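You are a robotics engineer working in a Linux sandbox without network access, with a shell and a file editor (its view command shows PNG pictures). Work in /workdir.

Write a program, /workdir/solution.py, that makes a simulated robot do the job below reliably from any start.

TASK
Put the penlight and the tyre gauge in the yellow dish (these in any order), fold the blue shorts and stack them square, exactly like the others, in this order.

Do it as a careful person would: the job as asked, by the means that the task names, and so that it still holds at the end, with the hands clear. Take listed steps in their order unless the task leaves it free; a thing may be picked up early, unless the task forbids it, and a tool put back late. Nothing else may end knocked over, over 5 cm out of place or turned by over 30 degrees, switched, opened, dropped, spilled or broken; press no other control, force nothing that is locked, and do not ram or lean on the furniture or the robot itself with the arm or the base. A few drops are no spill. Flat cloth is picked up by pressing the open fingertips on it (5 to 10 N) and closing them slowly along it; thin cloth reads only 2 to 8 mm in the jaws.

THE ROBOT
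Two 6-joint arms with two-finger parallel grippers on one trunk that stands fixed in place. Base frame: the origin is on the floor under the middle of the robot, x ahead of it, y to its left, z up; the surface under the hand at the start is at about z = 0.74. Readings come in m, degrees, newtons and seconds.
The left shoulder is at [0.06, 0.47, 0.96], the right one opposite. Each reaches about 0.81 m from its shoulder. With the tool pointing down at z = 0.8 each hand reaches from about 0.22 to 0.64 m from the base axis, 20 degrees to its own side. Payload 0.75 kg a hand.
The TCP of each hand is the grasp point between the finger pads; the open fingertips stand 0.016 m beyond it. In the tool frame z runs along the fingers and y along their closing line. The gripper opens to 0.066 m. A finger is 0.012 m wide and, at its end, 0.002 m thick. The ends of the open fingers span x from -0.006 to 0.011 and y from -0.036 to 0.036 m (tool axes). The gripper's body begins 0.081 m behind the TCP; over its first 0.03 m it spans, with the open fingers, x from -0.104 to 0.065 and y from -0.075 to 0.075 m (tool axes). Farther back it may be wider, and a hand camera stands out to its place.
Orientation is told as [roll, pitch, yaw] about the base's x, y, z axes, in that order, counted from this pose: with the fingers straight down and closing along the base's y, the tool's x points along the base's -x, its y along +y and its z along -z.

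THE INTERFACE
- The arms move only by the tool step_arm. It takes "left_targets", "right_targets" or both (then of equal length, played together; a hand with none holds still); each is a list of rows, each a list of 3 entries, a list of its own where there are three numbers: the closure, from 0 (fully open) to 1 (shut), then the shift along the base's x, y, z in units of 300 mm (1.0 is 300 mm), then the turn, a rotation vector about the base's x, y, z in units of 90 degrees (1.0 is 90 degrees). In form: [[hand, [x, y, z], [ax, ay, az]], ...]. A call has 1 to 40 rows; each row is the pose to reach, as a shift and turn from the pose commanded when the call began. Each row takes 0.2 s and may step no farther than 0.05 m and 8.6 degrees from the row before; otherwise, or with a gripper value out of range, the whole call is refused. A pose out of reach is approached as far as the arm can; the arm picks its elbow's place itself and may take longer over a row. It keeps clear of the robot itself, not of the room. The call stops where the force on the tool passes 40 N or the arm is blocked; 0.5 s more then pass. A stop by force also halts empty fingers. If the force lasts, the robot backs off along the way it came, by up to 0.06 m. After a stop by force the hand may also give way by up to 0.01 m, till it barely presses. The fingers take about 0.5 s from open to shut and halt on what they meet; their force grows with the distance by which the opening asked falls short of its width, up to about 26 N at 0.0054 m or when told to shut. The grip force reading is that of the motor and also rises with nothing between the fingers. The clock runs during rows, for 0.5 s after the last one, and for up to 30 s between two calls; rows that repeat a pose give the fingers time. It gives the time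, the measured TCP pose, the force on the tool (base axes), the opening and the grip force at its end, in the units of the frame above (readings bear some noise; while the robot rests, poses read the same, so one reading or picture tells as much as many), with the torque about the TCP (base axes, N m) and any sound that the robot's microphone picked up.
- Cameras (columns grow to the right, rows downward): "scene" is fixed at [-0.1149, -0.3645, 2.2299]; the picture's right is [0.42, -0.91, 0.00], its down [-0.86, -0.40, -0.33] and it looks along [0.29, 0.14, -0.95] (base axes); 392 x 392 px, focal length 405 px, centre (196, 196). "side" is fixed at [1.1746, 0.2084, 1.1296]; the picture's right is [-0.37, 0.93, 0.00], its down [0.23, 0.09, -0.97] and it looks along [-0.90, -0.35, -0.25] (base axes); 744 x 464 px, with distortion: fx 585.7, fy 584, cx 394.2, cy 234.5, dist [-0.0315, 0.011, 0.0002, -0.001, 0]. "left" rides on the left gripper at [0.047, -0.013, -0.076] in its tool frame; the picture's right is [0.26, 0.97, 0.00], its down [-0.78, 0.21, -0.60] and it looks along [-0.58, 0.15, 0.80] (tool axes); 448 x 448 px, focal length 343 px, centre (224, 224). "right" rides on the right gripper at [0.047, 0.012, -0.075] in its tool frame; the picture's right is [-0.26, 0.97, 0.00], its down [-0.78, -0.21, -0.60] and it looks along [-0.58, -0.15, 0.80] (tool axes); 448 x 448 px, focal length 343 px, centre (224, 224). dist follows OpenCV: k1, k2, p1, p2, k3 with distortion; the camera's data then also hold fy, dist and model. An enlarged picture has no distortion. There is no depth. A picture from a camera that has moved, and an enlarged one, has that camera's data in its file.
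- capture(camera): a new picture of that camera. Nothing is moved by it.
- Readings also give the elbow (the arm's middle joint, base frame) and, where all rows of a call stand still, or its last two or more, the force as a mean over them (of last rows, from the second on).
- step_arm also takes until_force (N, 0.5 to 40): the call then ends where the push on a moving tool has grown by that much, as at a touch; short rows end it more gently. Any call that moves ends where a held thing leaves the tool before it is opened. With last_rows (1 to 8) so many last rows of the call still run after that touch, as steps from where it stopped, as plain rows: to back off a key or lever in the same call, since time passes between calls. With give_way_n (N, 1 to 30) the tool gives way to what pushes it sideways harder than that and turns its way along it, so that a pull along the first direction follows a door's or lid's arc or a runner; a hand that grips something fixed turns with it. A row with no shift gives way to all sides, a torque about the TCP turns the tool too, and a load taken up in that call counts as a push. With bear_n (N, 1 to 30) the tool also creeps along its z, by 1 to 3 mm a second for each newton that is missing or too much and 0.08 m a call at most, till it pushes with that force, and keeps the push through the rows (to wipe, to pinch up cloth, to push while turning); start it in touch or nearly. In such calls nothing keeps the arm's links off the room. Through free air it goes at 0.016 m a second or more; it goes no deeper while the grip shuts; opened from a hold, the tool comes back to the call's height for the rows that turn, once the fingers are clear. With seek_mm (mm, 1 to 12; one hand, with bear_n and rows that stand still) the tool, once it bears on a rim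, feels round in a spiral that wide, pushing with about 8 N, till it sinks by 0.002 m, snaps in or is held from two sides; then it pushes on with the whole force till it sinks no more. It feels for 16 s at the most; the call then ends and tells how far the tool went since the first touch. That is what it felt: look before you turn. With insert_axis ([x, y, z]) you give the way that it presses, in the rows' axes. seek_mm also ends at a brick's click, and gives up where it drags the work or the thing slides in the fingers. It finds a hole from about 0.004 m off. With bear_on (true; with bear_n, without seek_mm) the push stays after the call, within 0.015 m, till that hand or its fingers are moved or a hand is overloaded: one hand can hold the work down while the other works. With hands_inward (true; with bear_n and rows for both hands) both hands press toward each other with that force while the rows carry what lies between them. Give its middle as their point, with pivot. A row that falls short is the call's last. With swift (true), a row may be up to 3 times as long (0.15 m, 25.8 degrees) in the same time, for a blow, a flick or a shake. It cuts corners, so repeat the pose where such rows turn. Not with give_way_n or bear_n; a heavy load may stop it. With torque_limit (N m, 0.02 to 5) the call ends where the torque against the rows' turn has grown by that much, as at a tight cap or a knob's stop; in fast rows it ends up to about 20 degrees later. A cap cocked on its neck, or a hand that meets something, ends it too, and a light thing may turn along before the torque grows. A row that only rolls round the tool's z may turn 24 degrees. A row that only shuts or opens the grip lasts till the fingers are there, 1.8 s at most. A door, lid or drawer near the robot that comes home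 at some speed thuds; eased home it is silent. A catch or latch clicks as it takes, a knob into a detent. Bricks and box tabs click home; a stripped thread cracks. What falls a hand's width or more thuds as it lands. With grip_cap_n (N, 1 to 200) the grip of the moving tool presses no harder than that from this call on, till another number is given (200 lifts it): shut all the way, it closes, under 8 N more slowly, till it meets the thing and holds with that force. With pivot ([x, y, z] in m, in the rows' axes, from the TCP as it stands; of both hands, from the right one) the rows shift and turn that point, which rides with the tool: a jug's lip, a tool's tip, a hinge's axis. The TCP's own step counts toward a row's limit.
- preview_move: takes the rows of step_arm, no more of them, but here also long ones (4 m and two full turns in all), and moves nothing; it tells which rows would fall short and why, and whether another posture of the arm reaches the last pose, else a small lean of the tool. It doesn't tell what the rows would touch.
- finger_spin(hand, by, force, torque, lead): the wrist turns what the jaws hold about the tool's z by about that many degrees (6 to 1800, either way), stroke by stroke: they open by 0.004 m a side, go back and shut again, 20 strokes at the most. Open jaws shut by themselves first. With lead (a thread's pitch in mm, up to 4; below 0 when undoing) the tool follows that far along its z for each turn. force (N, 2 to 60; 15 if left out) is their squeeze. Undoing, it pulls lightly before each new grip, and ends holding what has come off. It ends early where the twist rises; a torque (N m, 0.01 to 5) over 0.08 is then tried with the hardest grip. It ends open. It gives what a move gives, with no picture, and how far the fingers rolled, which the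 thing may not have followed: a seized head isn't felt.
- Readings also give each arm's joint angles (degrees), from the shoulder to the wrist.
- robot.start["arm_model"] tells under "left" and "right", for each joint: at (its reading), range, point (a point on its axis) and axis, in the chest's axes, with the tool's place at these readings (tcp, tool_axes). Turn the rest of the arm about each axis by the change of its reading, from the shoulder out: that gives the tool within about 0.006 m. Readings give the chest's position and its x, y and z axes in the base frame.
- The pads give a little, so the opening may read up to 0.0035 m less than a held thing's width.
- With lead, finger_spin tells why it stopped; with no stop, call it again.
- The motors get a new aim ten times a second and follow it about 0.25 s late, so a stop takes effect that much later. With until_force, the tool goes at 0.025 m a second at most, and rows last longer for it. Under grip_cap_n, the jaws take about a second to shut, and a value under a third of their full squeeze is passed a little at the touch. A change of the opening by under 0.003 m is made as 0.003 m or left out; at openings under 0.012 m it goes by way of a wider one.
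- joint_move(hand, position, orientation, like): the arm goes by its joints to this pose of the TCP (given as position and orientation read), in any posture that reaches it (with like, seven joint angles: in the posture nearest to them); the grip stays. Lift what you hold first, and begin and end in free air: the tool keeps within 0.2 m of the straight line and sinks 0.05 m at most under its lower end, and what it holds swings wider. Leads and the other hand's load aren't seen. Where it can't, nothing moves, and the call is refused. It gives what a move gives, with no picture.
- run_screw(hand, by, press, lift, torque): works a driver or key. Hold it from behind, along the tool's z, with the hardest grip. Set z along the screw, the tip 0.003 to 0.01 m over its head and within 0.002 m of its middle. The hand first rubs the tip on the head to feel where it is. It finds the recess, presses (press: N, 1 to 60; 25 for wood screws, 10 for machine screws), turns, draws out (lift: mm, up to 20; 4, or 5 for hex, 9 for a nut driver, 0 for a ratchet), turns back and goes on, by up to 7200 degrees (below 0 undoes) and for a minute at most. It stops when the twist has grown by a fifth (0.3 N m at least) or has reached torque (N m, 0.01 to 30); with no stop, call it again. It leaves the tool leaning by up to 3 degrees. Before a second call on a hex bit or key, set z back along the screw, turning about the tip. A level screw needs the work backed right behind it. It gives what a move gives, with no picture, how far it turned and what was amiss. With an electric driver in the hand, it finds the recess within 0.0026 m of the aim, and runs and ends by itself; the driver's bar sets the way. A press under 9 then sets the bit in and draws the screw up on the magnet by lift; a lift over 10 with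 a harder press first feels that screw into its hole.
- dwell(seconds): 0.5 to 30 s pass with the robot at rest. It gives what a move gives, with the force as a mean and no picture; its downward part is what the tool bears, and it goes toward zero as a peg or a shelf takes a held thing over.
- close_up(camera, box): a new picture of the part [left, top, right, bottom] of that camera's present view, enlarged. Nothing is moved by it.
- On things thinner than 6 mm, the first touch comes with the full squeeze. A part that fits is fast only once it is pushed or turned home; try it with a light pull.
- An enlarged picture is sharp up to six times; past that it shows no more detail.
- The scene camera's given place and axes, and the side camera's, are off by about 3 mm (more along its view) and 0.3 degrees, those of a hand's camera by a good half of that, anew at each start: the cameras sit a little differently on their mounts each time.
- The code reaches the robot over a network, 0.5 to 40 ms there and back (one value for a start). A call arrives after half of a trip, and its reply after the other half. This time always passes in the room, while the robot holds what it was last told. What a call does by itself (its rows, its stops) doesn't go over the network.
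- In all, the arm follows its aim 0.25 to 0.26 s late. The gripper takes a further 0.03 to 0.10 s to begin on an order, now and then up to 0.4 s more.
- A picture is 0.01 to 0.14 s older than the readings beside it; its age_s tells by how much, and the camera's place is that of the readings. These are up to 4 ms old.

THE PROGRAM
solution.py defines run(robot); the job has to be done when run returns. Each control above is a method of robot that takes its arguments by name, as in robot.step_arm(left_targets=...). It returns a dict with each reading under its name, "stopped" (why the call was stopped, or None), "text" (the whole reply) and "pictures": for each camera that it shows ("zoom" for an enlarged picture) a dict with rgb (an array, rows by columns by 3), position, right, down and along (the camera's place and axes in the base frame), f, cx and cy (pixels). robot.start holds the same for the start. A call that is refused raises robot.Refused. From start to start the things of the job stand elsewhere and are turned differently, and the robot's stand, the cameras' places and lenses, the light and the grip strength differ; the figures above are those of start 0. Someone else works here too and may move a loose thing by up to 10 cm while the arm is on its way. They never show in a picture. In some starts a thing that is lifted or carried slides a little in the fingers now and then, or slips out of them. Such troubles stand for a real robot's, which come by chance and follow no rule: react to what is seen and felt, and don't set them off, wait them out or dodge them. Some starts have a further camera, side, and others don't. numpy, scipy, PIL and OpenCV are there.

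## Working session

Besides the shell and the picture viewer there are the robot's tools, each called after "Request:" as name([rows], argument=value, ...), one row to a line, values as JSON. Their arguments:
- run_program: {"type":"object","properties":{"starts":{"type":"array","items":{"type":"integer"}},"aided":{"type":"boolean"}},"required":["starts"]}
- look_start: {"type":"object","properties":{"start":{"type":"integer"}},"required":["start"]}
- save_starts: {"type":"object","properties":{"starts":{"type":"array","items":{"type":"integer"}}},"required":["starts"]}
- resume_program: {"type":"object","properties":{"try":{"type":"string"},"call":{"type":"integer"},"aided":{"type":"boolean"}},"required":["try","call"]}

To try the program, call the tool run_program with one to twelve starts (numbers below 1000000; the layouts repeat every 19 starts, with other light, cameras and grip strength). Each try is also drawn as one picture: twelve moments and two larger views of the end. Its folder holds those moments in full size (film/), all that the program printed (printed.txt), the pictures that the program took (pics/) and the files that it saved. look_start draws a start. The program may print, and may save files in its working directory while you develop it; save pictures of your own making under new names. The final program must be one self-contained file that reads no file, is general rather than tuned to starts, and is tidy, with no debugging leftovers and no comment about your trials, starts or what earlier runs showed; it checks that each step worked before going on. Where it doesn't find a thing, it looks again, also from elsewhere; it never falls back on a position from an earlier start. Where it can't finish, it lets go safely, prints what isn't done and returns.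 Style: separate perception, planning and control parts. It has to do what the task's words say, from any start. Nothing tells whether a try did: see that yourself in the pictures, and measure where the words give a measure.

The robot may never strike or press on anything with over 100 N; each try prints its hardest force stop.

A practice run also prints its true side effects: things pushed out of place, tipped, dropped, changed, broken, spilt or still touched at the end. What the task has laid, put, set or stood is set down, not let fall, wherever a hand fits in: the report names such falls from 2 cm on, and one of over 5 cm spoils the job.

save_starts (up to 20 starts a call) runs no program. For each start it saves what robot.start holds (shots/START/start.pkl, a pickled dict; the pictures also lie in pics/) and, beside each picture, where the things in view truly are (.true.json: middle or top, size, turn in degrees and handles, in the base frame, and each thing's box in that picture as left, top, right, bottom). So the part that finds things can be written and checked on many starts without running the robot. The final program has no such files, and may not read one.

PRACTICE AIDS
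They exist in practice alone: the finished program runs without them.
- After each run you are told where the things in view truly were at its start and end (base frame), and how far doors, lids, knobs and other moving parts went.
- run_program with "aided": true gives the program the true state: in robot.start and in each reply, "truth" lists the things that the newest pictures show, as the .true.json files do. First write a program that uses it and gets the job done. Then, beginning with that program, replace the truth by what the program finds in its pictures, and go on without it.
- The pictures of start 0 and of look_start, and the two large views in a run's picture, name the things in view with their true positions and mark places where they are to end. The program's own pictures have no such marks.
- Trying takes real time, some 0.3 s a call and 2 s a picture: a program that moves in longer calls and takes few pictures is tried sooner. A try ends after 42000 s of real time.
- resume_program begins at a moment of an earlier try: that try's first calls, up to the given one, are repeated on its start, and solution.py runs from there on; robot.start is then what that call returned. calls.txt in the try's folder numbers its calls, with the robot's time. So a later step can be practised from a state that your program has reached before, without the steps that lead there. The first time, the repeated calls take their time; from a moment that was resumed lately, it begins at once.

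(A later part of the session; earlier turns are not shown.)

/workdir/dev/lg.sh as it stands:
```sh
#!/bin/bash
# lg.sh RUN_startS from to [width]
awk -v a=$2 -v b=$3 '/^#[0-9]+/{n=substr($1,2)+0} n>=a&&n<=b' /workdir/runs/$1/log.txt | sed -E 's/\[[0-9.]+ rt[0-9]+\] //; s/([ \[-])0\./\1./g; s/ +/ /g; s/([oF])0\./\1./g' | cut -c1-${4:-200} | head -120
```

View /workdir/view/b.png

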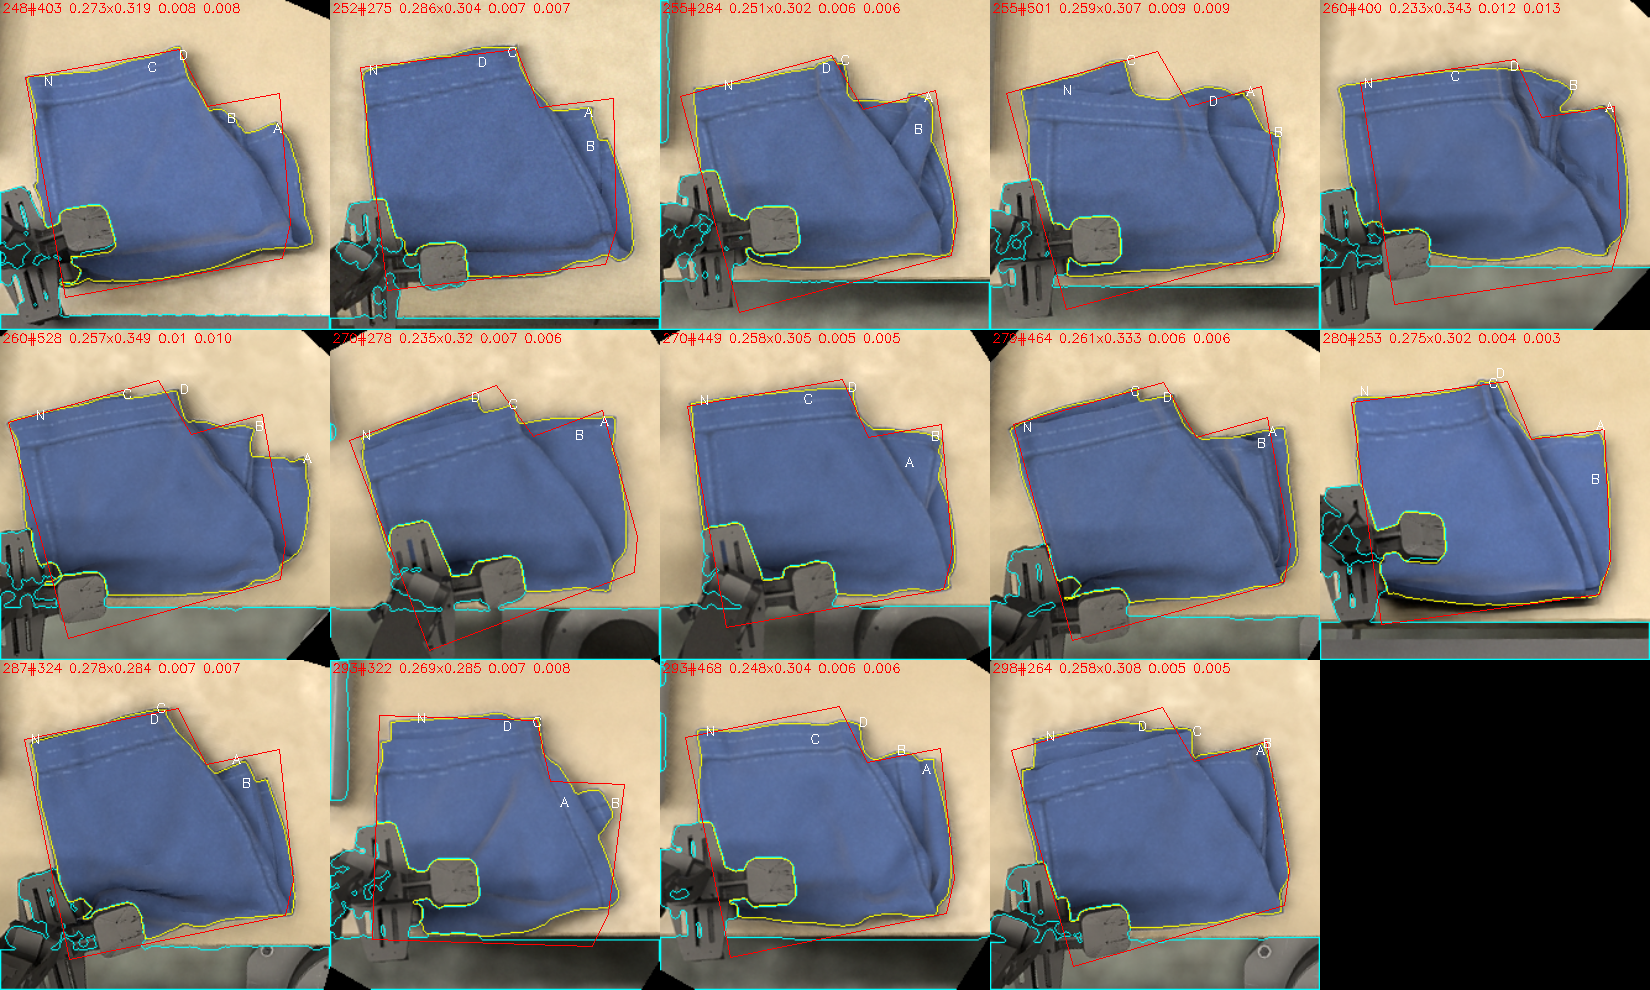

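View /workdir/view/a.png

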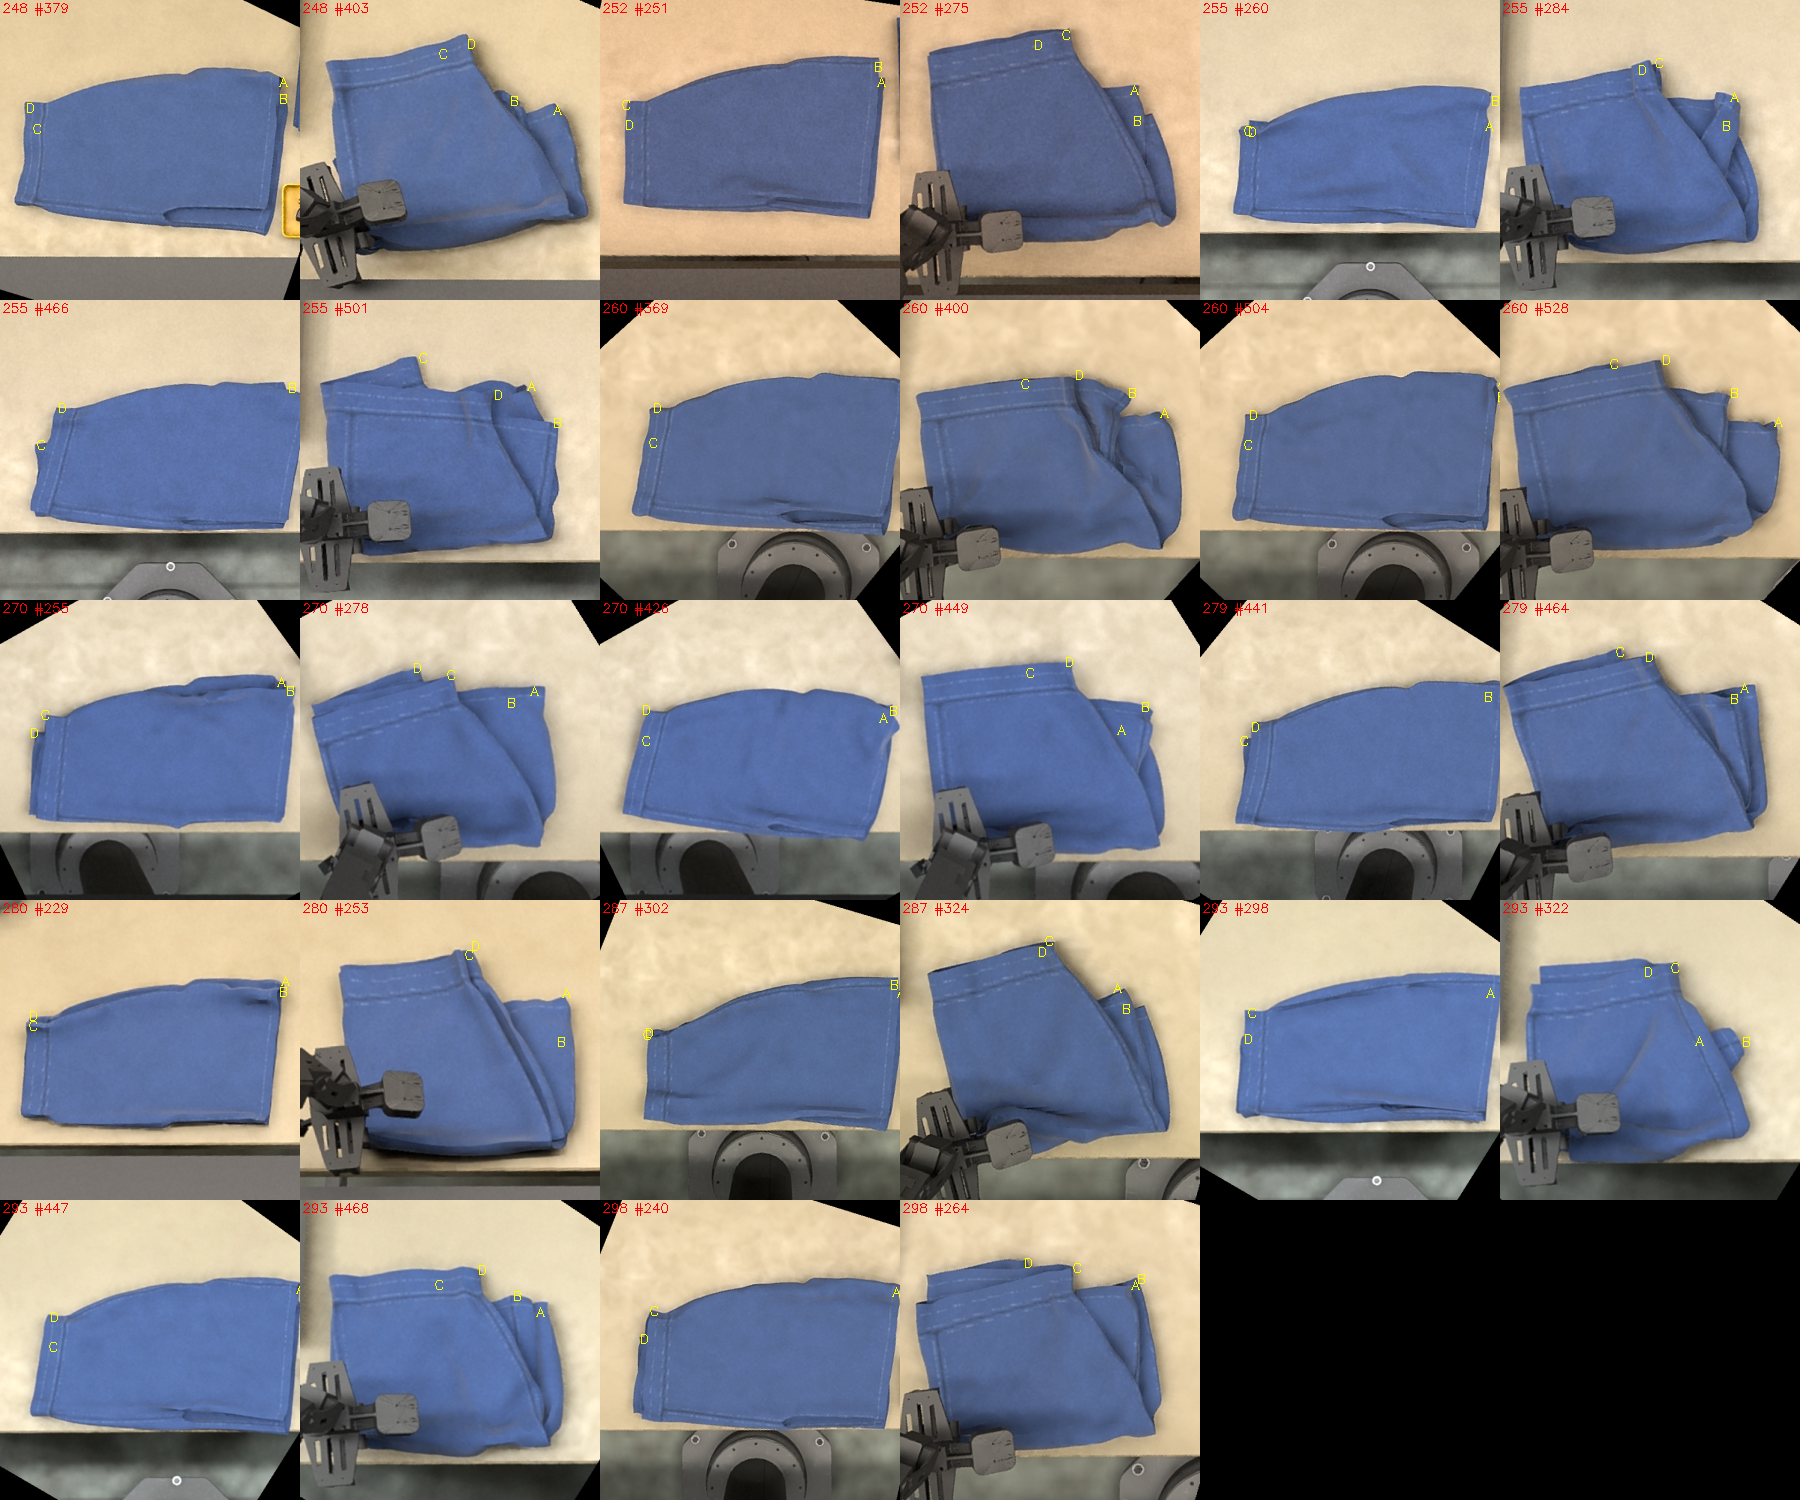

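```bash
cd /workdir; cat dev/t_stk.py; python3 dev/t_stk.py 040 400 4
```

```text
exec(open('/workdir/dev/stages.py').read().split("if __name__")[0])
import ast
ims=[]; S=int(sys.argv[2])
for d in runs(sys.argv[1]):
    P=pics_of(d); Z=[q for q in P if q['stage']=='stacked' and q['cam']=='zoom']
    if not Z: continue
    a=[q for q in P if q['cam']=='zoom' and q['n']<Z[0]['n'] and '= pile' in q['next']][-1]
    m=re.search(r'F\(\[(.*?)\] (\S+)\)',a['next']); F=Frame(np.array([float(x) for x in m[1].split()]),float(m[2])); c=F.world(PILE_MIDDLE)
    for q in ([Z[0],Z[-1]] if len(Z)>1 else Z):
        v=TopView(pic(q['file']),c,0.24,PILE_TOP+0.012,0.001); m=re.search(r'cloth (\[\[.*\]\]) neck (\[.*?\])',q['line'])
        ims.append(show(v,pts=[*np.array(ast.literal_eval(m[1])),np.array(ast.literal_eval(m[2]))] if m else (),lines=[F.world(FOLDED)],txt=f"{d.split('start')[1]} #{q['n']}",size=S))
    if len(sys.argv)>4:
      for q in [q for q in P if q['stage']=='stacked' and q['cam']=='side'][:1]:
        p=pic(q['file']); u=project(p,at(c,PILE_TOP))[0].astype(int); x0=int(np.clip(u[0]-150,0,p['rgb'].shape[1]-300)); y0=int(np.clip(u[1]-150,0,p['rgb'].shape[0]-300)); ims.append(cv2.resize(p['rgb'][y0:y0+300,x0:x0+300],(S,S)))
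save(grid(ims,int(sys.argv[3])),'a')
```

View /workdir/view/a.png

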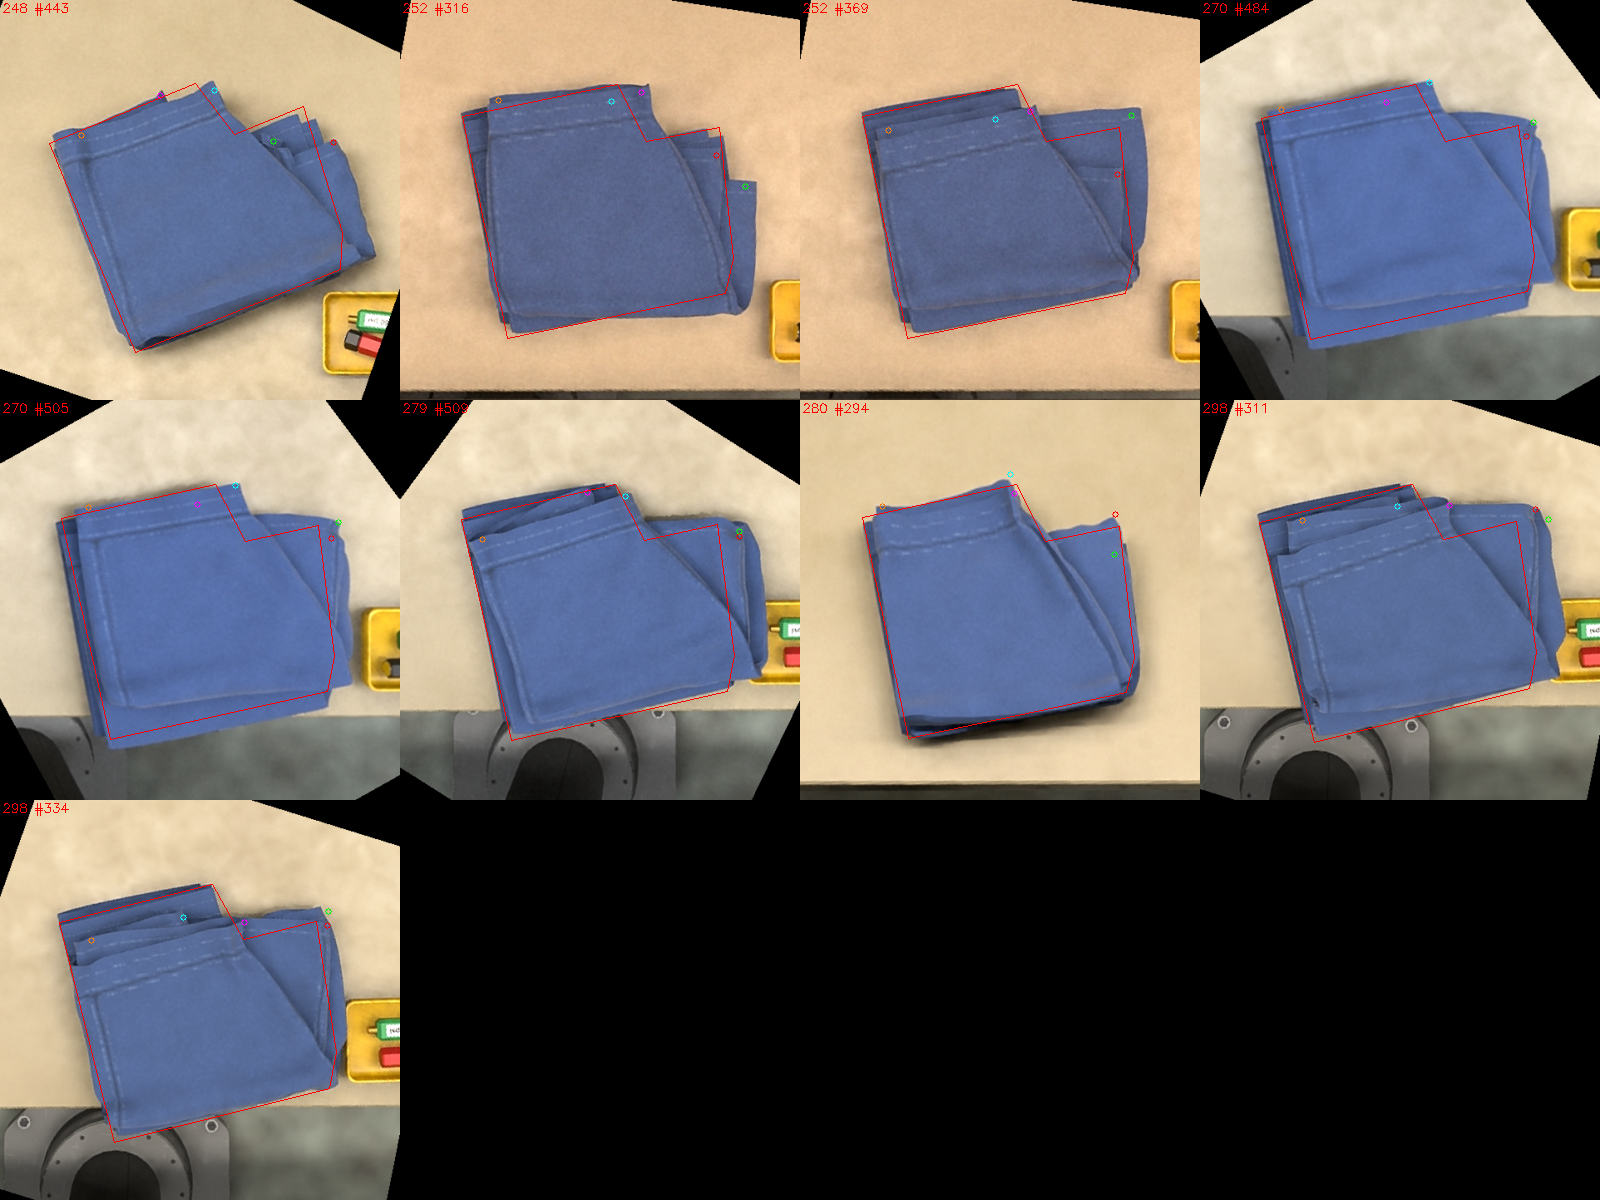

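```bash
cd /workdir; dev/lg.sh 040_start270 426 512 230
```

```text
#426 close_up scene cloth [[.499, -.252, .753], [.512, -.268, .742], [.456, .193, .749], [.514, .193, .757]] neck [.342, .236, .755] open .5 top .772
 = measure_strip (F([.317 .232] -99.0), .005)
 = cross_fold (0.257, .081)
#427 hover<take_cross_fold | l [ .306 -.012 .818] e[2 5 6] F[-1 1 1] o.0658 g0 y-13 t24 | r [ .5 -.072 .819] e[-2 -7 7] F[-4 -5 0] o.066 g0 y-13 t15
#428 press<pinch | l [ .304 -.019 .761] e[ 2 2 12] F[-1 5 10] o.0655 g0 y-13 t25 | r [ .503 -.062 .763] e[ 0 -1 15] F[1 1 6] o.066 g0 y-13 t17
#429 _bear<press | l [ .306 -.023 .761] e[ 3 -1 20] F[-3 6 16] o.0658 g0 y-13 t25 | r [ .506 -.06 .762] e[ 4 1 30] F[-4 -3 17] o.066 g0 y-13 t17
#430 _bear<press | l [ .306 -.024 .761] e[ 3 -2 23] F[-2 7 18] o.0658 g0 y-14 t26
#431 _roll_level<press | l [ .305 -.022 .763] e[ 4 -4 24] F[-3 6 18] o.065 g0 y-14 t26 | r [ .503 -.061 .762] e[ 3 2 29] F[-6 -6 16] o.0655 g0 y-13 t18
#432 _roll_level<press | l [ .301 -.018 .761] e[ 1 -3 23] F[-2 5 16] o.0653 g0 y-14 t26 | r [ .5 -.063 .761] e[ 2 3 29] F[-7 -7 18] o.066 g0 y-13 t17
#433 _roll_level<press | l [ .304 -.018 .761] e[ 2 -3 23] F[-2 6 18] o.0655 g0 y-14 t26 | r [ .499 -.066 .762] e[ 0 2 29] F[-6 -4 17] o.066 g0 y-13 t17
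#434 shut<pinch | l [ .307 -.02 .761] e[ 5 -5 23] F[-2 0 15] o.0062 g28 y-14 t26 | r [ .502 -.064 .762] e[ 3 4 29] F[-1 -2 16] o.0096 g25 y-13 t18
#435 pinch<take_cross_fold | l [ .305 -.01 .801] e[ -1 10 -20] F[ 0 1 -2] o.006 g28 y-14 t23 | r [ .492 -.071 .797] e[-10 -7 -25] F[ 0 0 -2] o.0084 g28 y-13 t15
#436 stretch<stretch | l [ .303 -.007 .81 ] e[ 8 9 -12] F[ 6 -7 -1] o.006 g28 y-14 t24 | r [ .496 -.064 .808] e[-17 3 -14] F[-8 -2 -1] o.0084 g28 y-12 t15
#437 stretch<stretch | l [ .302 -.004 .815] e[18 9 -7] F[13 -9 -2] o.006 g27 y-13 t25 | r [ .5 -.055 .82 ] e[-24 16 -2] F[-16 -3 -1] o.0084 g27 y-11 t15
#438 stretch<stretch | l [ .301 -.004 .814] e[14 11 -7] F[ 8 -2 -2] o.006 g28 y-13 t25 | r [ .499 -.057 .816] e[-22 13 -6] F[-6 6 0] o.0084 g28 y-12 t14
 = span .23614826025228977 .205
#439 tug<pinch | l [ .306 -.016 .822] e[-1 4 1] F[-2 4 0] o.006 g27 y-14 t24 | r [ .494 -.069 .804] e[ -7 -6 -19] F[ 6 7 -1] o.0084 g27 y-13 t15
#440 fold_across<fold | l [.491 .05 1.079] e[-4 -5 -1] F[-6 2 -3] o.006 g27 y-88 t30 | r [ .494 -.14 1.082] e[-1 3 2] F[-6 -3 -5] o.0079 g26 y-87 t15
#441 stretch<stretch | l [.492 .053 1.058] e[ -3 -14 -21] F[ 6 -10 2] o.006 g27 y-88 t28 | r [ .494 -.141 1.062] e[ -2 14 -18] F[ 7 11 1] o.0079 g26 y-86 t13
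#442 stretch<stretch | l [.492 .053 1.066] e[ -3 -9 -14] F[-3 -3 -3] o.006 g27 y-88 t29 | r [ .494 -.141 1.066] e[ -1 10 -14] F[-3 3 -5] o.0079 g26 y-86 t14
 = span .26 .194
#443 lay<fold_across | l [.697 .102 1.069] e[-2 -5 -6] F[-7 1 -2] o.0058 g27 y-89 t64 | r [ .696 -.083 1.067] e[-3 4 -8] F[-7 -3 -2] o.0077 g26 y-88 t69
#444 lay<fold_across | l [.303 .105 .77 ] e[-2 -2 0] F[ 3 -8 2] o.0058 g26 y-88 t5 | r [ .304 -.086 .776] e[-1 1 6] F[5 8 4] o.0079 g28 y-88 t5
#445 set_aside<stack | l [.324 .306 .772] e[-3 -4 2] F[ 2 -6 0] o.0058 g27 y-83 t1 | r [.341 .116 .779] e[-2 -3 9] F[-4 -5 4] o.0077 g27 y-83 t20
#446 release<set_aside | r [.341 .114 .775] e[-2 -5 5] F[-5 -7 1] o.0446 g0 y-83 t19
#447 withdraw<release | r [.334 .097 .825] e[ -4 -2 -21] F[ 3 6 -1] o.0446 g0 y-83 t17
STAGE packed
#448 park<look_at_shorts | r [ .114 -.733 1.009] e[ 4 -3 9] F[ 2 -3 1] o.0446 g0 y-45 t2
#449 close_up scene cloth [[.459, .107, .751], [.491, .076, .748], [.536, .23, .749], [.551, .177, .757]] neck [.535, .357, .758] open .29 top .789
 = measure_pack (Box(F([.42 .209] 5.0) .258x0.305), .005)
#450 close_up scene
 = pile F([ .599 -.284] -14.0)
#451 close_up scene
 = find_thing dish Box(F([ .368 -.426] -90.0) .150x0.102)
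 = plan_drag [array([ .685, -.393]), array([ .579, -.131]), array([ .395, -.085])]
#452 approach<drag | r [ .679 -.397 .84 ] e[-2 -4 7] F[-4 0 1] o.0062 g0 y30 t14
#453 press<drag | r [ .681 -.394 .789] e[-2 -3 10] F[2 0 2] o.0062 g0 y30 t15
#454 _bear<press | r [ .683 -.394 .787] e[ 0 -2 20] F[-3 -1 10] o.0065 g0 y30 t16
#455 drag<slide_pile | r [ .404 -.088 .788] e[13 -4 21] F[ 8 1 14] o.0055 g0 y29 t17
#456 drag<slide_pile | r [ .389 -.086 .788] e[11 -3 21] F[ 9 1 12] o.0055 g0 y29 t17
#457 withdraw<drag | r [ .352 -.094 .862] e[ -3 -5 -12] F[ 0 -1 -2] o.0062 g0 y30 t13
#458 park<look_at_pile | r [ .108 -.733 1.005] e[-2 -3 5] F[ 1 -1 0] o.0062 g0 y-45 t2
#459 close_up scene cloth [[.459, .107, .751], [.491, .077, .748], [.535, .23, .749], [.551, .177, .757]] neck [.535, .357, .758] open .29 top .788
 = pile F([ .251 -.018] 13.0)
 = plan_drag [array([ .438, -.114]), array([ .446, -.119]), array([ .455, -.124])]
#460 approach<drag | r [ .434 -.119 .842] e[-4 -6 9] F[-2 -2 1] o.0062 g0 y42 t2
#461 press<drag | r [ .439 -.113 .795] e[-2 -3 13] F[1 1 1] o.0062 g0 y42 t1
#462 _bear<press | r [ .44 -.112 .788] e[-1 -2 21] F[-3 -3 16] o.006 g0 y42 t1
#463 drag<slide_pile | r [ .446 -.116 .789] e[-10 5 21] F[-8 0 7] o.0062 g0 y43 t2
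#464 drag<slide_pile | r [ .455 -.124 .789] e[-10 5 22] F[-6 -1 7] o.0067 g1 y43 t2
#465 withdraw<drag | r [ .458 -.136 .866] e[ -7 -6 -11] F[ 1 0 -2] o.0062 g0 y42 t3
#466 park<look_at_pile | r [ .107 -.732 1.015] e[-3 -2 15] F[ 0 -2 0] o.0062 g0 y-45 t2
#467 close_up scene
 = pile F([ .267 -.029] 12.4)
STAGE fetched
#468 hover<lay_on_pile | r [.315 .101 .812] e[-4 -7 2] F[-2 -4 1] o.0557 g0 y95 t40
#469 press<pinch | r [.321 .114 .767] e[-2 0 17] F[-3 -6 13] o.0557 g0 y96 t41
#470 _roll_level<press | r [.319 .107 .766] e[-2 -4 16] F[ -6 -15 17] o.0562 g1 y97 t41
#471 _roll_level<press | r [.319 .108 .765] e[-3 -4 16] F[-3 -5 11] o.0557 g0 y97 t41
#472 _roll_level<press | r [.321 .107 .766] e[-2 -4 16] F[-3 -8 12] o.0557 g0 y97 t41
#473 shut<pinch | r [.323 .111 .768] e[ 1 -1 18] F[-1 -3 11] o.0084 g26 y97 t41
#474 pinch<lay_on_pile | r [.319 .104 .774] e[ -4 -8 -19] F[ 2 6 -3] o.0072 g27 y96 t39
#475 lay_on_pile<stack | l [.373 .309 1.075] e[ 0 -5 -5] F[ 0 0 -3] o.0058 g27 y-83 t2 | r [.369 .109 1.05 ] e[ 2 2 -30] F[ 2 4 -3] o.0067 g26 y96 t36
#476 lay_on_pile<stack | l [ .472 -.021 1.103] e[-1 2 -7] F[-4 4 -5] o.0058 g27 y-73 t44 | r [ .502 -.223 1.107] e[-4 3 -3] F[-6 -2 -5] o.0067 g26 y107 t8
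#477 stretch<stretch | l [ .472 -.021 1.08 ] e[ 0 -11 -29] F[ 6 -10 1] o.0058 g27 y-73 t42 | r [ .504 -.229 1.105] e[-3 10 -5] F[3 6 1] o.0067 g26 y108 t8
#478 stretch<stretch | l [ .473 -.021 1.085] e[ 0 -7 -26] F[-1 -3 -3] o.0058 g27 y-73 t43 | r [ .504 -.229 1.105] e[-3 6 -5] F[-6 2 -5] o.0067 g26 y108 t8
 = span .26 .211
#479 lay<lay_hanging | l [ .635 -.009 1.097] e[ 1 -4 -11] F[-6 4 -2] o.0058 g26 y-73 t73 | r [ .662 -.208 1.104] e[-3 2 -4] F[-7 -1 -3] o.0065 g29 y107 t42
#480 lay<lay_hanging | l [ .327 -.054 .812] e[1 0 4] F[ 5 -8 2] o.0058 g27 y-73 t26 | r [ .357 -.26 .812] e[-2 -1 4] F[5 8 1] o.0065 g29 y107 t2
#481 release<lay_hanging | l [ .326 -.052 .809] e[-1 2 1] F[ 2 -3 1] o.0449 g0 y-72 t25 | r [ .354 -.264 .81 ] e[-4 -5 2] F[ 2 1 -1] o.0444 g0 y107 t3
#482 withdraw<release | l [ .318 -.027 .869] e[ -2 3 -13] F[ 2 -4 0] o.0449 g0 y-73 t24 | r [ .351 -.266 .88 ] e[-7 -8 -8] F[ 0 0 -3] o.0444 g0 y107 t4
STAGE stacked 
#483 park<correction | l [.115 .732 1.003] e[5 2 3] F[1 3 1] o.0449 g0 y45 t1 | r [ .109 -.731 .999] e[-1 -1 -1] F[ 0 -1 -3] o.0444 g0 y-45 t3
#484 close_up scene cloth [[.511, -.289, .76], [.528, -.297, .769], [.552, -.121, .773], [.576, -.172, .779]] neck [.544, .005, .779] open .31 top .814
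 = measure_overhang [[.021, .014], [-.004, .009]]
 = correction [.012, .006]
#485 capture side
STAGE back
#486 hover<lay_again | l [ .32 -.055 .847] e[-1 4 2] F[-3 5 0] o.0564 g0 y-82 t12 | r [ .343 -.268 .853] e[-5 -7 7] F[-2 -2 1] o.0564 g0 y-82 t1
#487 press<pinch | l [ .322 -.062 .796] e[1 0 8] F[ 1 -1 3] o.0564 g0 y-82 t12 | r [ .35 -.255 .801] e[-2 0 9] F[1 1 2] o.0564 g0 y-82 t1
#488 _bear<press | l [ .323 -.064 .794] e[ 2 -2 17] F[-2 1 10] o.0562 g0 y-82 t13 | r [ .352 -.254 .794] e[ 0 1 13] F[-2 -2 10] o.0562 g0 y-82 t2
#489 _roll_level<press | l [ .32 -.061 .792] e[ 2 -2 15] F[-3 4 17] o.0559 g0 y-82 t14 | r [ .349 -.26 .792] e[ 0 -1 11] F[1 1 5] o.0564 g0 y-82 t5
#490 _roll_level<press | l [ .319 -.057 .791] e[ 2 0 14] F[-2 2 12] o.0562 g0 y-83 t14 | r [ .347 -.259 .794] e[-1 0 13] F[0 2 5] o.0564 g0 y-82 t3
#491 _roll_level<press | l [ .319 -.059 .79 ] e[ 2 0 14] F[-2 3 11] o.0564 g0 y-83 t15 | r [ .347 -.263 .793] e[-2 -3 12] F[0 0 6] o.0562 g0 y-82 t3
#492 _bear<press | r [ .347 -.263 .792] e[-2 -2 14] F[-3 -3 11] o.0559 g0 y-82 t3
#493 shut<pinch | l [ .33 -.058 .793] e[13 1 16] F[ 4 1 14] o.0103 g21 y-82 t16 | r [ .353 -.26 .795] e[ 5 0 17] F[ 6 2 18] o.0098 g22 y-82 t4
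#494 pinch<lay_again | l [ .326 -.053 .804] e[ -4 4 -14] F[ 1 -3 -2] o.0065 g27 y-83 t13 | r [ .344 -.263 .816] e[-9 -3 -3] F[ 1 4 -3] o.0072 g27 y-82 t2
#495 lay_again<stack | l [ .52 -.045 1.079] e[ 3 -6 -34] F[ 6 -8 1] o.0062 g26 y-84 t52 | r [ .536 -.247 1.096] e[ 2 2 -16] F[7 4 1] o.0072 g27 y-82 t12
#496 stretch<stretch | l [ .514 -.04 1.078] e[ -2 -13 -33] F[ 7 -12 2] o.0062 g26 y-84 t52 | r [ .534 -.251 1.098] e[ -1 11 -15] F[8 9 2] o.0072 g26 y-81 t13
#497 stretch<stretch | l [ .514 -.04 1.087] e[ -2 -9 -24] F[-2 -2 -4] o.0062 g26 y-84 t53 | r [ .535 -.25 1.098] e[ 0 8 -14] F[-2 5 -2] o.0072 g27 y-81 t13
 = span .26 .211
#498 lay<lay_hanging | l [ .626 -.02 1.098] e[ 2 -4 -10] F[-6 3 -3] o.0062 g27 y-81 t73 | r [ .651 -.223 1.108] e[-2 -2 0] F[-3 1 -1] o.0072 g26 y-79 t45
#499 lay<lay_hanging | l [ .343 -.053 .798] e[ 3 2 -10] F[ 6 -9 3] o.0067 g27 y-80 t9 | r [ .367 -.264 .809] e[-3 -3 1] F[ 4 6 -1] o.007 g29 y-79 t1
#500 lay_hanging<lay_again | l [ .34 -.053 .8 ] e[ 1 5 -17] F[ 4 -7 0] o.0065 g27 y-80 t9 | r [ .366 -.263 .809] e[-6 -5 3] F[0 1 0] o.007 g29 y-79 t1
#501 lay_hanging<lay_again | l [ .339 -.054 .808] e[ 0 7 -17] F[ 0 1 -2] o.0062 g26 y-80 t8 | r [ .369 -.261 .812] e[-6 -5 6] F[-4 -1 1] o.0067 g29 y-79 t1
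#502 release<lay_hanging | l [ .338 -.055 .809] e[ -2 6 -16] F[ 0 1 -2] o.0451 g0 y-80 t8 | r [ .37 -.261 .812] e[-6 -5 7] F[-2 -2 1] o.0449 g0 y-79 t1
#503 withdraw<release | l [ .33 -.05 .879] e[ -4 1 -25] F[ 0 0 -2] o.0451 g0 y-80 t7 | r [ .371 -.263 .878] e[-5 -7 -7] F[-1 0 -2] o.0449 g0 y-79 t2
STAGE stacked 
#504 park<correction | l [.114 .729 1.002] e[ 4 -1 2] F[1 3 0] o.0451 g0 y45 t1 | r [ .106 -.732 .999] e[-4 -2 -1] F[ 0 0 -4] o.0449 g0 y-45 t3
#505 close_up scene cloth [[.509, -.295, .748], [.528, -.303, .766], [.55, -.134, .774], [.572, -.18, .78]] neck [.546, -.003, .781] open .31 top .808
 = measure_overhang [[.022, .017], [-.003, .009]]
 = correction [.012, .007]
#506 capture side
STAGE back
#507 hover<lay_again | l [ .332 -.05 .848] e[0 5 2] F[-3 6 0] o.0564 g0 y-82 t8 | r [ .356 -.269 .852] e[-6 -6 6] F[-2 -2 1] o.0557 g0 y-82 t1
#508 press<pinch | l [ .333 -.058 .794] e[1 0 7] F[ 1 -1 3] o.0564 g0 y-82 t8 | r [ .365 -.261 .803] e[-1 -3 12] F[1 0 5] o.0557 g0 y-82 t1
#509 _bear<press | l [ .334 -.059 .792] e[ 2 -1 15] F[-3 6 11] o.0559 g0 y-82 t9 | r [ .366 -.26 .8 ] e[ 0 -2 13] F[ 2 -2 10] o.0557 g0 y-81 t2
#510 _roll_level<press | l [ .331 -.055 .79 ] e[ 1 1 13] F[-2 4 16] o.0559 g0 y-82 t10 | r [ .364 -.26 .8 ] e[ 0 -1 12] F[ 0 -1 6] o.0557 g0 y-82 t3
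Traceback (most recent call last):
 File "solution.py", line 2497, in run
 try: main(Spy(robot))
 ~~~~^^^^^^^^^^^^
 File "solution.py", line 2386, in run
 reason = job.attempt(step)
 File "solution.py", line 2463, in attempt
 v=_att(s,st)
 File "solution.py", line 2293, in attempt
 step()
 ~~~~^^
 File "solution.py", line 2460, in st
```

```bash
cd /workdir; grep -H "cross_fold (\|measure_pack\|measure_overhang" runs/03[6-9]*/log.txt | sed 's/runs.//; s/_start/ /; s/.log.txt: *=//' | cut -c1-110 | grep -B2 overhang; python3 dev/t_sk.py 2>&1 | tail -30
```

```text
036 210 cross_fold (0.257, 0.085)
036 210 measure_pack (Box(F([0.368 0.227] 12.0) 0.256x0.298), 0.012)
036 210 measure_overhang [[0.006, 0.008], [-0.004, 0.001]]
--
036 218 cross_fold (0.258, 0.068)
036 218 measure_pack (Box(F([0.367 0.2  ] 9.5) 0.275x0.313), 0.012)
036 218 measure_overhang [[0.004, 0.008], [0.017, 0.001]]
--
036 221 cross_fold (0.259, 0.050)
036 221 measure_pack (Box(F([0.374 0.178] 0.0) 0.276x0.318), 0.009)
036 221 measure_overhang [[0.002, 0.008], [0.003, 0.001]]
--
036 227 cross_fold (0.259, 0.050)
036 227 measure_pack (Box(F([0.371 0.208] 4.0) 0.260x0.316), 0.009)
036 227 measure_overhang [[-0.002, 0.004], [-0.005, 0.001]]
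037 228 cross_fold (0.257, 0.090)
037 228 measure_pack (Box(F([0.376 0.203] 7.0) 0.261x0.307), 0.009)
037 228 measure_overhang [[-0.001, 0.011], [-0.003, 0.005]]
--
037 238 cross_fold (0.257, 0.090)
037 238 measure_pack (Box(F([0.429 0.215] 6.0) 0.264x0.303), 0.006)
037 238 measure_overhang [[0.005, 0.02], [0.002, 0.001]]
--
037 242 cross_fold (0.259, 0.050)
037 242 measure_pack (Box(F([0.393 0.184] 5.5) 0.285x0.311), 0.007)
037 242 measure_overhang [[0.012, -0.001], [0.002, 0.004]]
--
037 243 cross_fold (0.257, 0.090)
037 243 measure_pack (Box(F([0.436 0.198] 7.0) 0.274x0.307), 0.010)
037 243 measure_overhang [[0.001, -0.005], [-0.002, 0.002]]
--
037 245 cross_fold (0.261, 0.009)
037 245 measure_pack (Box(F([0.373 0.182] 3.5) 0.272x0.307), 0.006)
037 245 measure_overhang [[0.005, -0.009], [0.003, 0.01]]
037 246 cross_fold (0.257, 0.090)
037 246 measure_pack (Box(F([0.36  0.219] 12.0) 0.274x0.315), 0.008)
037 246 measure_overhang [[0.002, 0.012], [-0.007, 0.003]]
038 248 cross_fold (0.262, 0.000)
038 248 measure_pack (Box(F([0.382 0.206] 11.0) 0.270x0.309), 0.009)
038 248 measure_overhang [[-0.001, -0.005], [-0.004, 0.024]]
038 248 measure_overhang [[0.006, 0.004], [-0.008, 0.015]]
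--
038 254 cross_fold (0.257, 0.090)
038 254 measure_pack (Box(F([0.454 0.192] 10.0) 0.293x0.304), 0.007)
038 254 measure_overhang [[0.025, 0.005], [0.011, 0.0]]
--
038 256 cross_fold (0.259, 0.044)
038 256 measure_pack (Box(F([0.378 0.189] 5.0) 0.281x0.306), 0.007)
038 256 measure_overhang [[0.008, -0.01], [-0.008, 0.002]]
038 259 cross_fold (0.257, 0.090)
038 259 measure_pack (Box(F([0.394 0.194] 2.5) 0.266x0.297), 0.004)
038 259 measure_overhang [[0.022, 0.003], [-0.001, 0.0]]
038 263 cross_fold (0.257, 0.090)
038 263 measure_pack (Box(F([0.394 0.197] 6.5) 0.275x0.316), 0.009)
038 263 measure_overhang [[0.008, 0.007], [-0.003, 0.0]]
038 265 cross_fold (0.257, 0.090)
038 265 measure_pack (Box(F([0.364 0.216] 5.5) 0.270x0.324), 0.009)
038 265 measure_overhang [[-0.002, 0.004], [-0.005, 0.003]]
039 266 cross_fold (0.257, 0.079)
039 266 measure_pack (Box(F([0.387 0.2  ] 6.5) 0.270x0.304), 0.006)
039 266 measure_overhang [[0.003, -0.008], [0.002, -0.0]]
039 268 cross_fold (0.259, 0.050)
039 268 measure_pack (Box(F([0.483 0.228] 8.0) 0.278x0.300), 0.009)
039 268 measure_overhang [[0.022, -0.001], [0.002, 0.002]]
039 268 measure_overhang [[-0.001, 0.007], [0.005, 0.0]]
--
039 273 cross_fold (0.257, 0.090)
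039 273 measure_pack (Box(F([0.441 0.22 ] 5.5) 0.264x0.294), 0.004)
039 273 measure_overhang [[0.008, 0.012], [0.004, 0.003]]
039 273 measure_overhang [[0.005, 0.014], [0.004, -0.003]]
039 273 measure_overhang [[0.001, 0.006], [0.004, -0.004]]
--
039 280 cross_fold (0.261, 0.021)
039 280 measure_pack (Box(F([0.365 0.181] 4.5) 0.278x0.320), 0.009)
039 280 measure_overhang [[0.004, 0.011], [-0.0, 0.005]]
--
039 281 cross_fold (0.262, 0.000)
039 281 measure_pack (Box(F([0.428 0.168] 3.0) 0.273x0.331), 0.011)
039 281 measure_overhang [[0.026, 0.011], [-0.0, 0.016]]
039 281 measure_overhang [[0.001, -0.007], [0.016, 0.022]]
039 281 measure_overhang [[0.006, -0.005], [0.007, 0.022]]
--
039 284 cross_fold (0.261, 0.015)
039 284 measure_pack (Box(F([0.366 0.225] 10.5) 0.271x0.310), 0.011)
039 284 measure_overhang [[0.003, 0.011], [-0.0, 0.002]]
0.335 039:268#262 mis 0.003 waistL-R [-42 -11   9] hemL-R [-32  -9  -3] | flatW [-24 295] pinch-neck [36 -6] 0.0088 -2 43 n 1 | hem 0.0049 16 33 n 1 looks 2 [ -9 -10 -17 -10]
0.335 039:274#327 mis 0.019 waistL-R [ -6  44 -28] hemL-R [-19 272 -24] | flatW [ -4 345] pinch-neck [-46   3] 0.007 -5 46 n 1 | hem 0.004 11 30 n 4 looks 8 [-71  -2 -16  -2]
0.335 039:274#598 mis 0.006 waistL-R [-39  40 -12] hemL-R [28 52 10] | flatW [ -1 358] pinch-neck [-46   6] 0.005 -4 45 n 1 | hem 0.0035 26 42 n 2 looks 8 [-17  -9 -21  11]
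0.335 039:274#756 mis 0.016 waistL-R [ 21  72 -41] hemL-R [-10 277  -5] | flatW [  5 297] pinch-neck [-42 -33] 0.0055 -4 45 n 1 | hem 0.0032 12 34 n 1 looks 1 [-37 -11 -16   9]
0.335 039:274#950 mis 0.006 waistL-R [-14  43 -28] hemL-R [ -8  52 -11] | flatW [-11 332] pinch-neck [-48 -15] 0.0073 -3 45 n 1 | hem 0.0035 22 42 n 2 looks 7 [-19  -1 -20   6]
0.335 039:279#1047 mis 0.005 waistL-R [-49  35   1] hemL-R [-5 41 11] | flatW [ -1 345] pinch-neck [-40   0] 0.0048 -3 45 n 1 | hem 0.0034 7 26 n 1 looks 5 [-16 -11 -14  -4]
0.335 039:279#345 mis 0.006 waistL-R [-33  57 -12] hemL-R [34 44 -1] | flatW [-12 345] pinch-neck [-41 -10] 0.0048 -3 42 n 1 | hem 0.0042 39 45 n 4 looks 11 [-69   4 -31   4]
0.335 039:279#569 mis 0.006 waistL-R [-34  49 -15] hemL-R [40 42 -3] | flatW [-19 344] pinch-neck [-42 -12] 0.0055 -4 45 n 1 | hem 0.0042 16 37 n 3 looks 9 [-44   0 -19   0]
0.335 039:287#265 mis 0.004 waistL-R [ -7  17 -31] hemL-R [-31  17   1] | flatW [-14 351] pinch-neck [-39  -9] 0.0042 -7 47 n 1 | hem 0.0034 26 42 n 1 looks 4 [-44  -5 -24  -5]
0.335 039:287#674 mis 0.049 waistL-R [39 36 -8] hemL-R [ -10 -104  -16] | flatW [ -1 297] pinch-neck [ 23 -56] 0.0054 -8 45 n 1 | hem 0.0051 45 50 n 1 looks 7 [-68  -4 -41  16]
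0.335 039:293#331 mis 0.015 waistL-R [-36  47 -20] hemL-R [-12 242 -16] | flatW [ -2 354] pinch-neck [-44  18] 0.0043 -10 46 n 1 | hem 0.0032 18 41 n 3 looks 9 [-49   1 -18   1]
0.335 039:293#562 mis 0.005 waistL-R [-51  26 -13] hemL-R [17 40 -2] | flatW [ -5 364] pinch-neck [-46  14] 0.0045 -5 46 n 1 | hem 0.0039 2 34 n 1 looks 8 [-20 -16 -10  -8]
0.335 039:293#899 mis 0.005 waistL-R [-35  46 -10] hemL-R [24 43  9] | flatW [ -8 356] pinch-neck [-45  -7] 0.0053 -5 45 n 1 | hem 0.0037 31 40 n 2 looks 7 [-59   4 -27   4]
0.335 039:298#318 mis 0.009 waistL-R [-28  38 -18] hemL-R [ 3 42  0] | flatW [ -8 355] pinch-neck [-42  -2] 0.007 -5 42 n 1 | hem 0.0046 14 34 n 3 looks 9 [-37   2 -17   2]
0.335 039:298#508 mis 0.008 waistL-R [-39  59 -10] hemL-R [-34  56  -6] | flatW [ -8 356] pinch-neck [-42   1] 0.0074 -3 45 n 1 | hem 0.0036 40 50 n 3 looks 9 [-68   7 -31   7]
0.335 039:298#916 mis 0.023 waistL-R [-79 110 -15] hemL-R [185 182   2] | flatW [ -6 339] pinch-neck [-43   9] 0.0059 -4 46 n 1 | hem 0.0044 28 41 n 4 looks 10 [-57   5 -24   5]
0.335 040:255#260 mis 0.007 waistL-R [-1 -8 -4] hemL-R [-47   9  -5] | flatW [-36 287] pinch-neck [  6 -40] 0.0077 2 38 n 1 | hem 0.0036 2 13 n 1 looks 2 [-15  -7 -20  -7]
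0.335 040:255#466 mis 0.006 waistL-R [-69  39 -10] hemL-R [16 33 -1] | flatW [-43 354] pinch-neck [-44   7] 0.0039 -9 48 n 1 | hem 0.0047 4 14 n 1 looks 2 [-22  -6 -15  -6]
0.335 040:260#249 mis 0.020 waistL-R [-24 -69 -10] hemL-R [ -64 -159    6] | flatW [-23 346] pinch-neck [-42  -4] 0.0051 1 42 n 1 | hem 0.0035 11 21 n 2 looks 2 [ -7  -1 -19  -1]
0.335 040:260#369 mis 0.007 waistL-R [-66   9 -18] hemL-R [-48  12 -14] | flatW [-57 363] pinch-neck [-43  -1] 0.0038 -4 46 n 1 | hem 0.0038 2 13 n 1 looks 2 [-17  -8 -22  -8]
0.335 040:260#504 mis 0.006 waistL-R [-57   8  -8] hemL-R [-30   4 -20] | flatW [-50 362] pinch-neck [-46   0] 0.0045 -4 45 n 1 | hem 0.0042 5 13 n 1 looks 2 [-14  -8 -20  -8]
0.335 040:274#252 mis 0.009 waistL-R [ -9 -16  -8] hemL-R [ 6 19 -9] | flatW [ -5 355] pinch-neck [-48   4] 0.0075 -4 44 n 1 | hem 0.0047 15 33 n 1 looks 1 [ -9 -10 -18  11]
0.335 040:274#433 mis 0.010 waistL-R [-52  33 -32] hemL-R [36 50  0] | flatW [-16 309] pinch-neck [-46  -7] 0.0045 -10 45 n 1 | hem 0.0047 6 34 n 2 looks 3 [-17  -3 -11  -3]
0.335 040:279#318 mis 0.023 waistL-R [ -22 -103   -4] hemL-R [ -48 -201   12] | flatW [-40 350] pinch-neck [-42   1] 0.0046 -4 43 n 1 | hem 0.0039 15 14 n 3 looks 4 [ -3   2 -24   2]
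0.335 040:279#441 mis 0.006 waistL-R [-26  21 -20] hemL-R [-17  40 -11] | flatW [-17 361] pinch-neck [-44  -2] 0.0043 -8 44 n 1 | hem 0.0038 10 30 n 1 looks 2 [-19 -12 -18   3]
0.335 040:287#302 mis 0.005 waistL-R [  3  -5 -17] hemL-R [-15 -14 -12] | flatW [-25 343] pinch-neck [-47  -4] 0.0067 -6 32 n 2 | hem 0.004 14 38 n 1 looks 2 [ -9  -8 -21  -8]
0.335 040:293#298 mis 0.004 waistL-R [-48   7 -19] hemL-R [-14  29  -6] | flatW [-48 349] pinch-neck [-48  18] 0.0042 -4 41 n 1 | hem 0.0043 3 4 n 1 looks 2 [-18  -8 -24  -8]
0.335 040:293#447 mis 0.005 waistL-R [-56   2 -18] hemL-R [-36 -12 -12] | flatW [-37 351] pinch-neck [-44 -12] 0.0069 -4 45 n 1 | hem 0.0039 6 25 n 1 looks 2 [-13  -7 -19  -7]
0.335 040:293#597 mis 0.006 waistL-R [-49  32 -12] hemL-R [ 29  19 -13] | flatW [-32 345] pinch-neck [-47  23] 0.0063 -4 41 n 1 | hem 0.0037 12 10 n 1 looks 2 [-16 -13 -25  -6]
0.335 040:298#240 mis 0.004 waistL-R [-53  18  -7] hemL-R [ -8  14 -18] | flatW [-40 366] pinch-neck [-41  -5] 0.0063 -5 46 n 1 | hem 0.0034 -4 9 n 1 looks 1 [-19 -12 -14   8]
```

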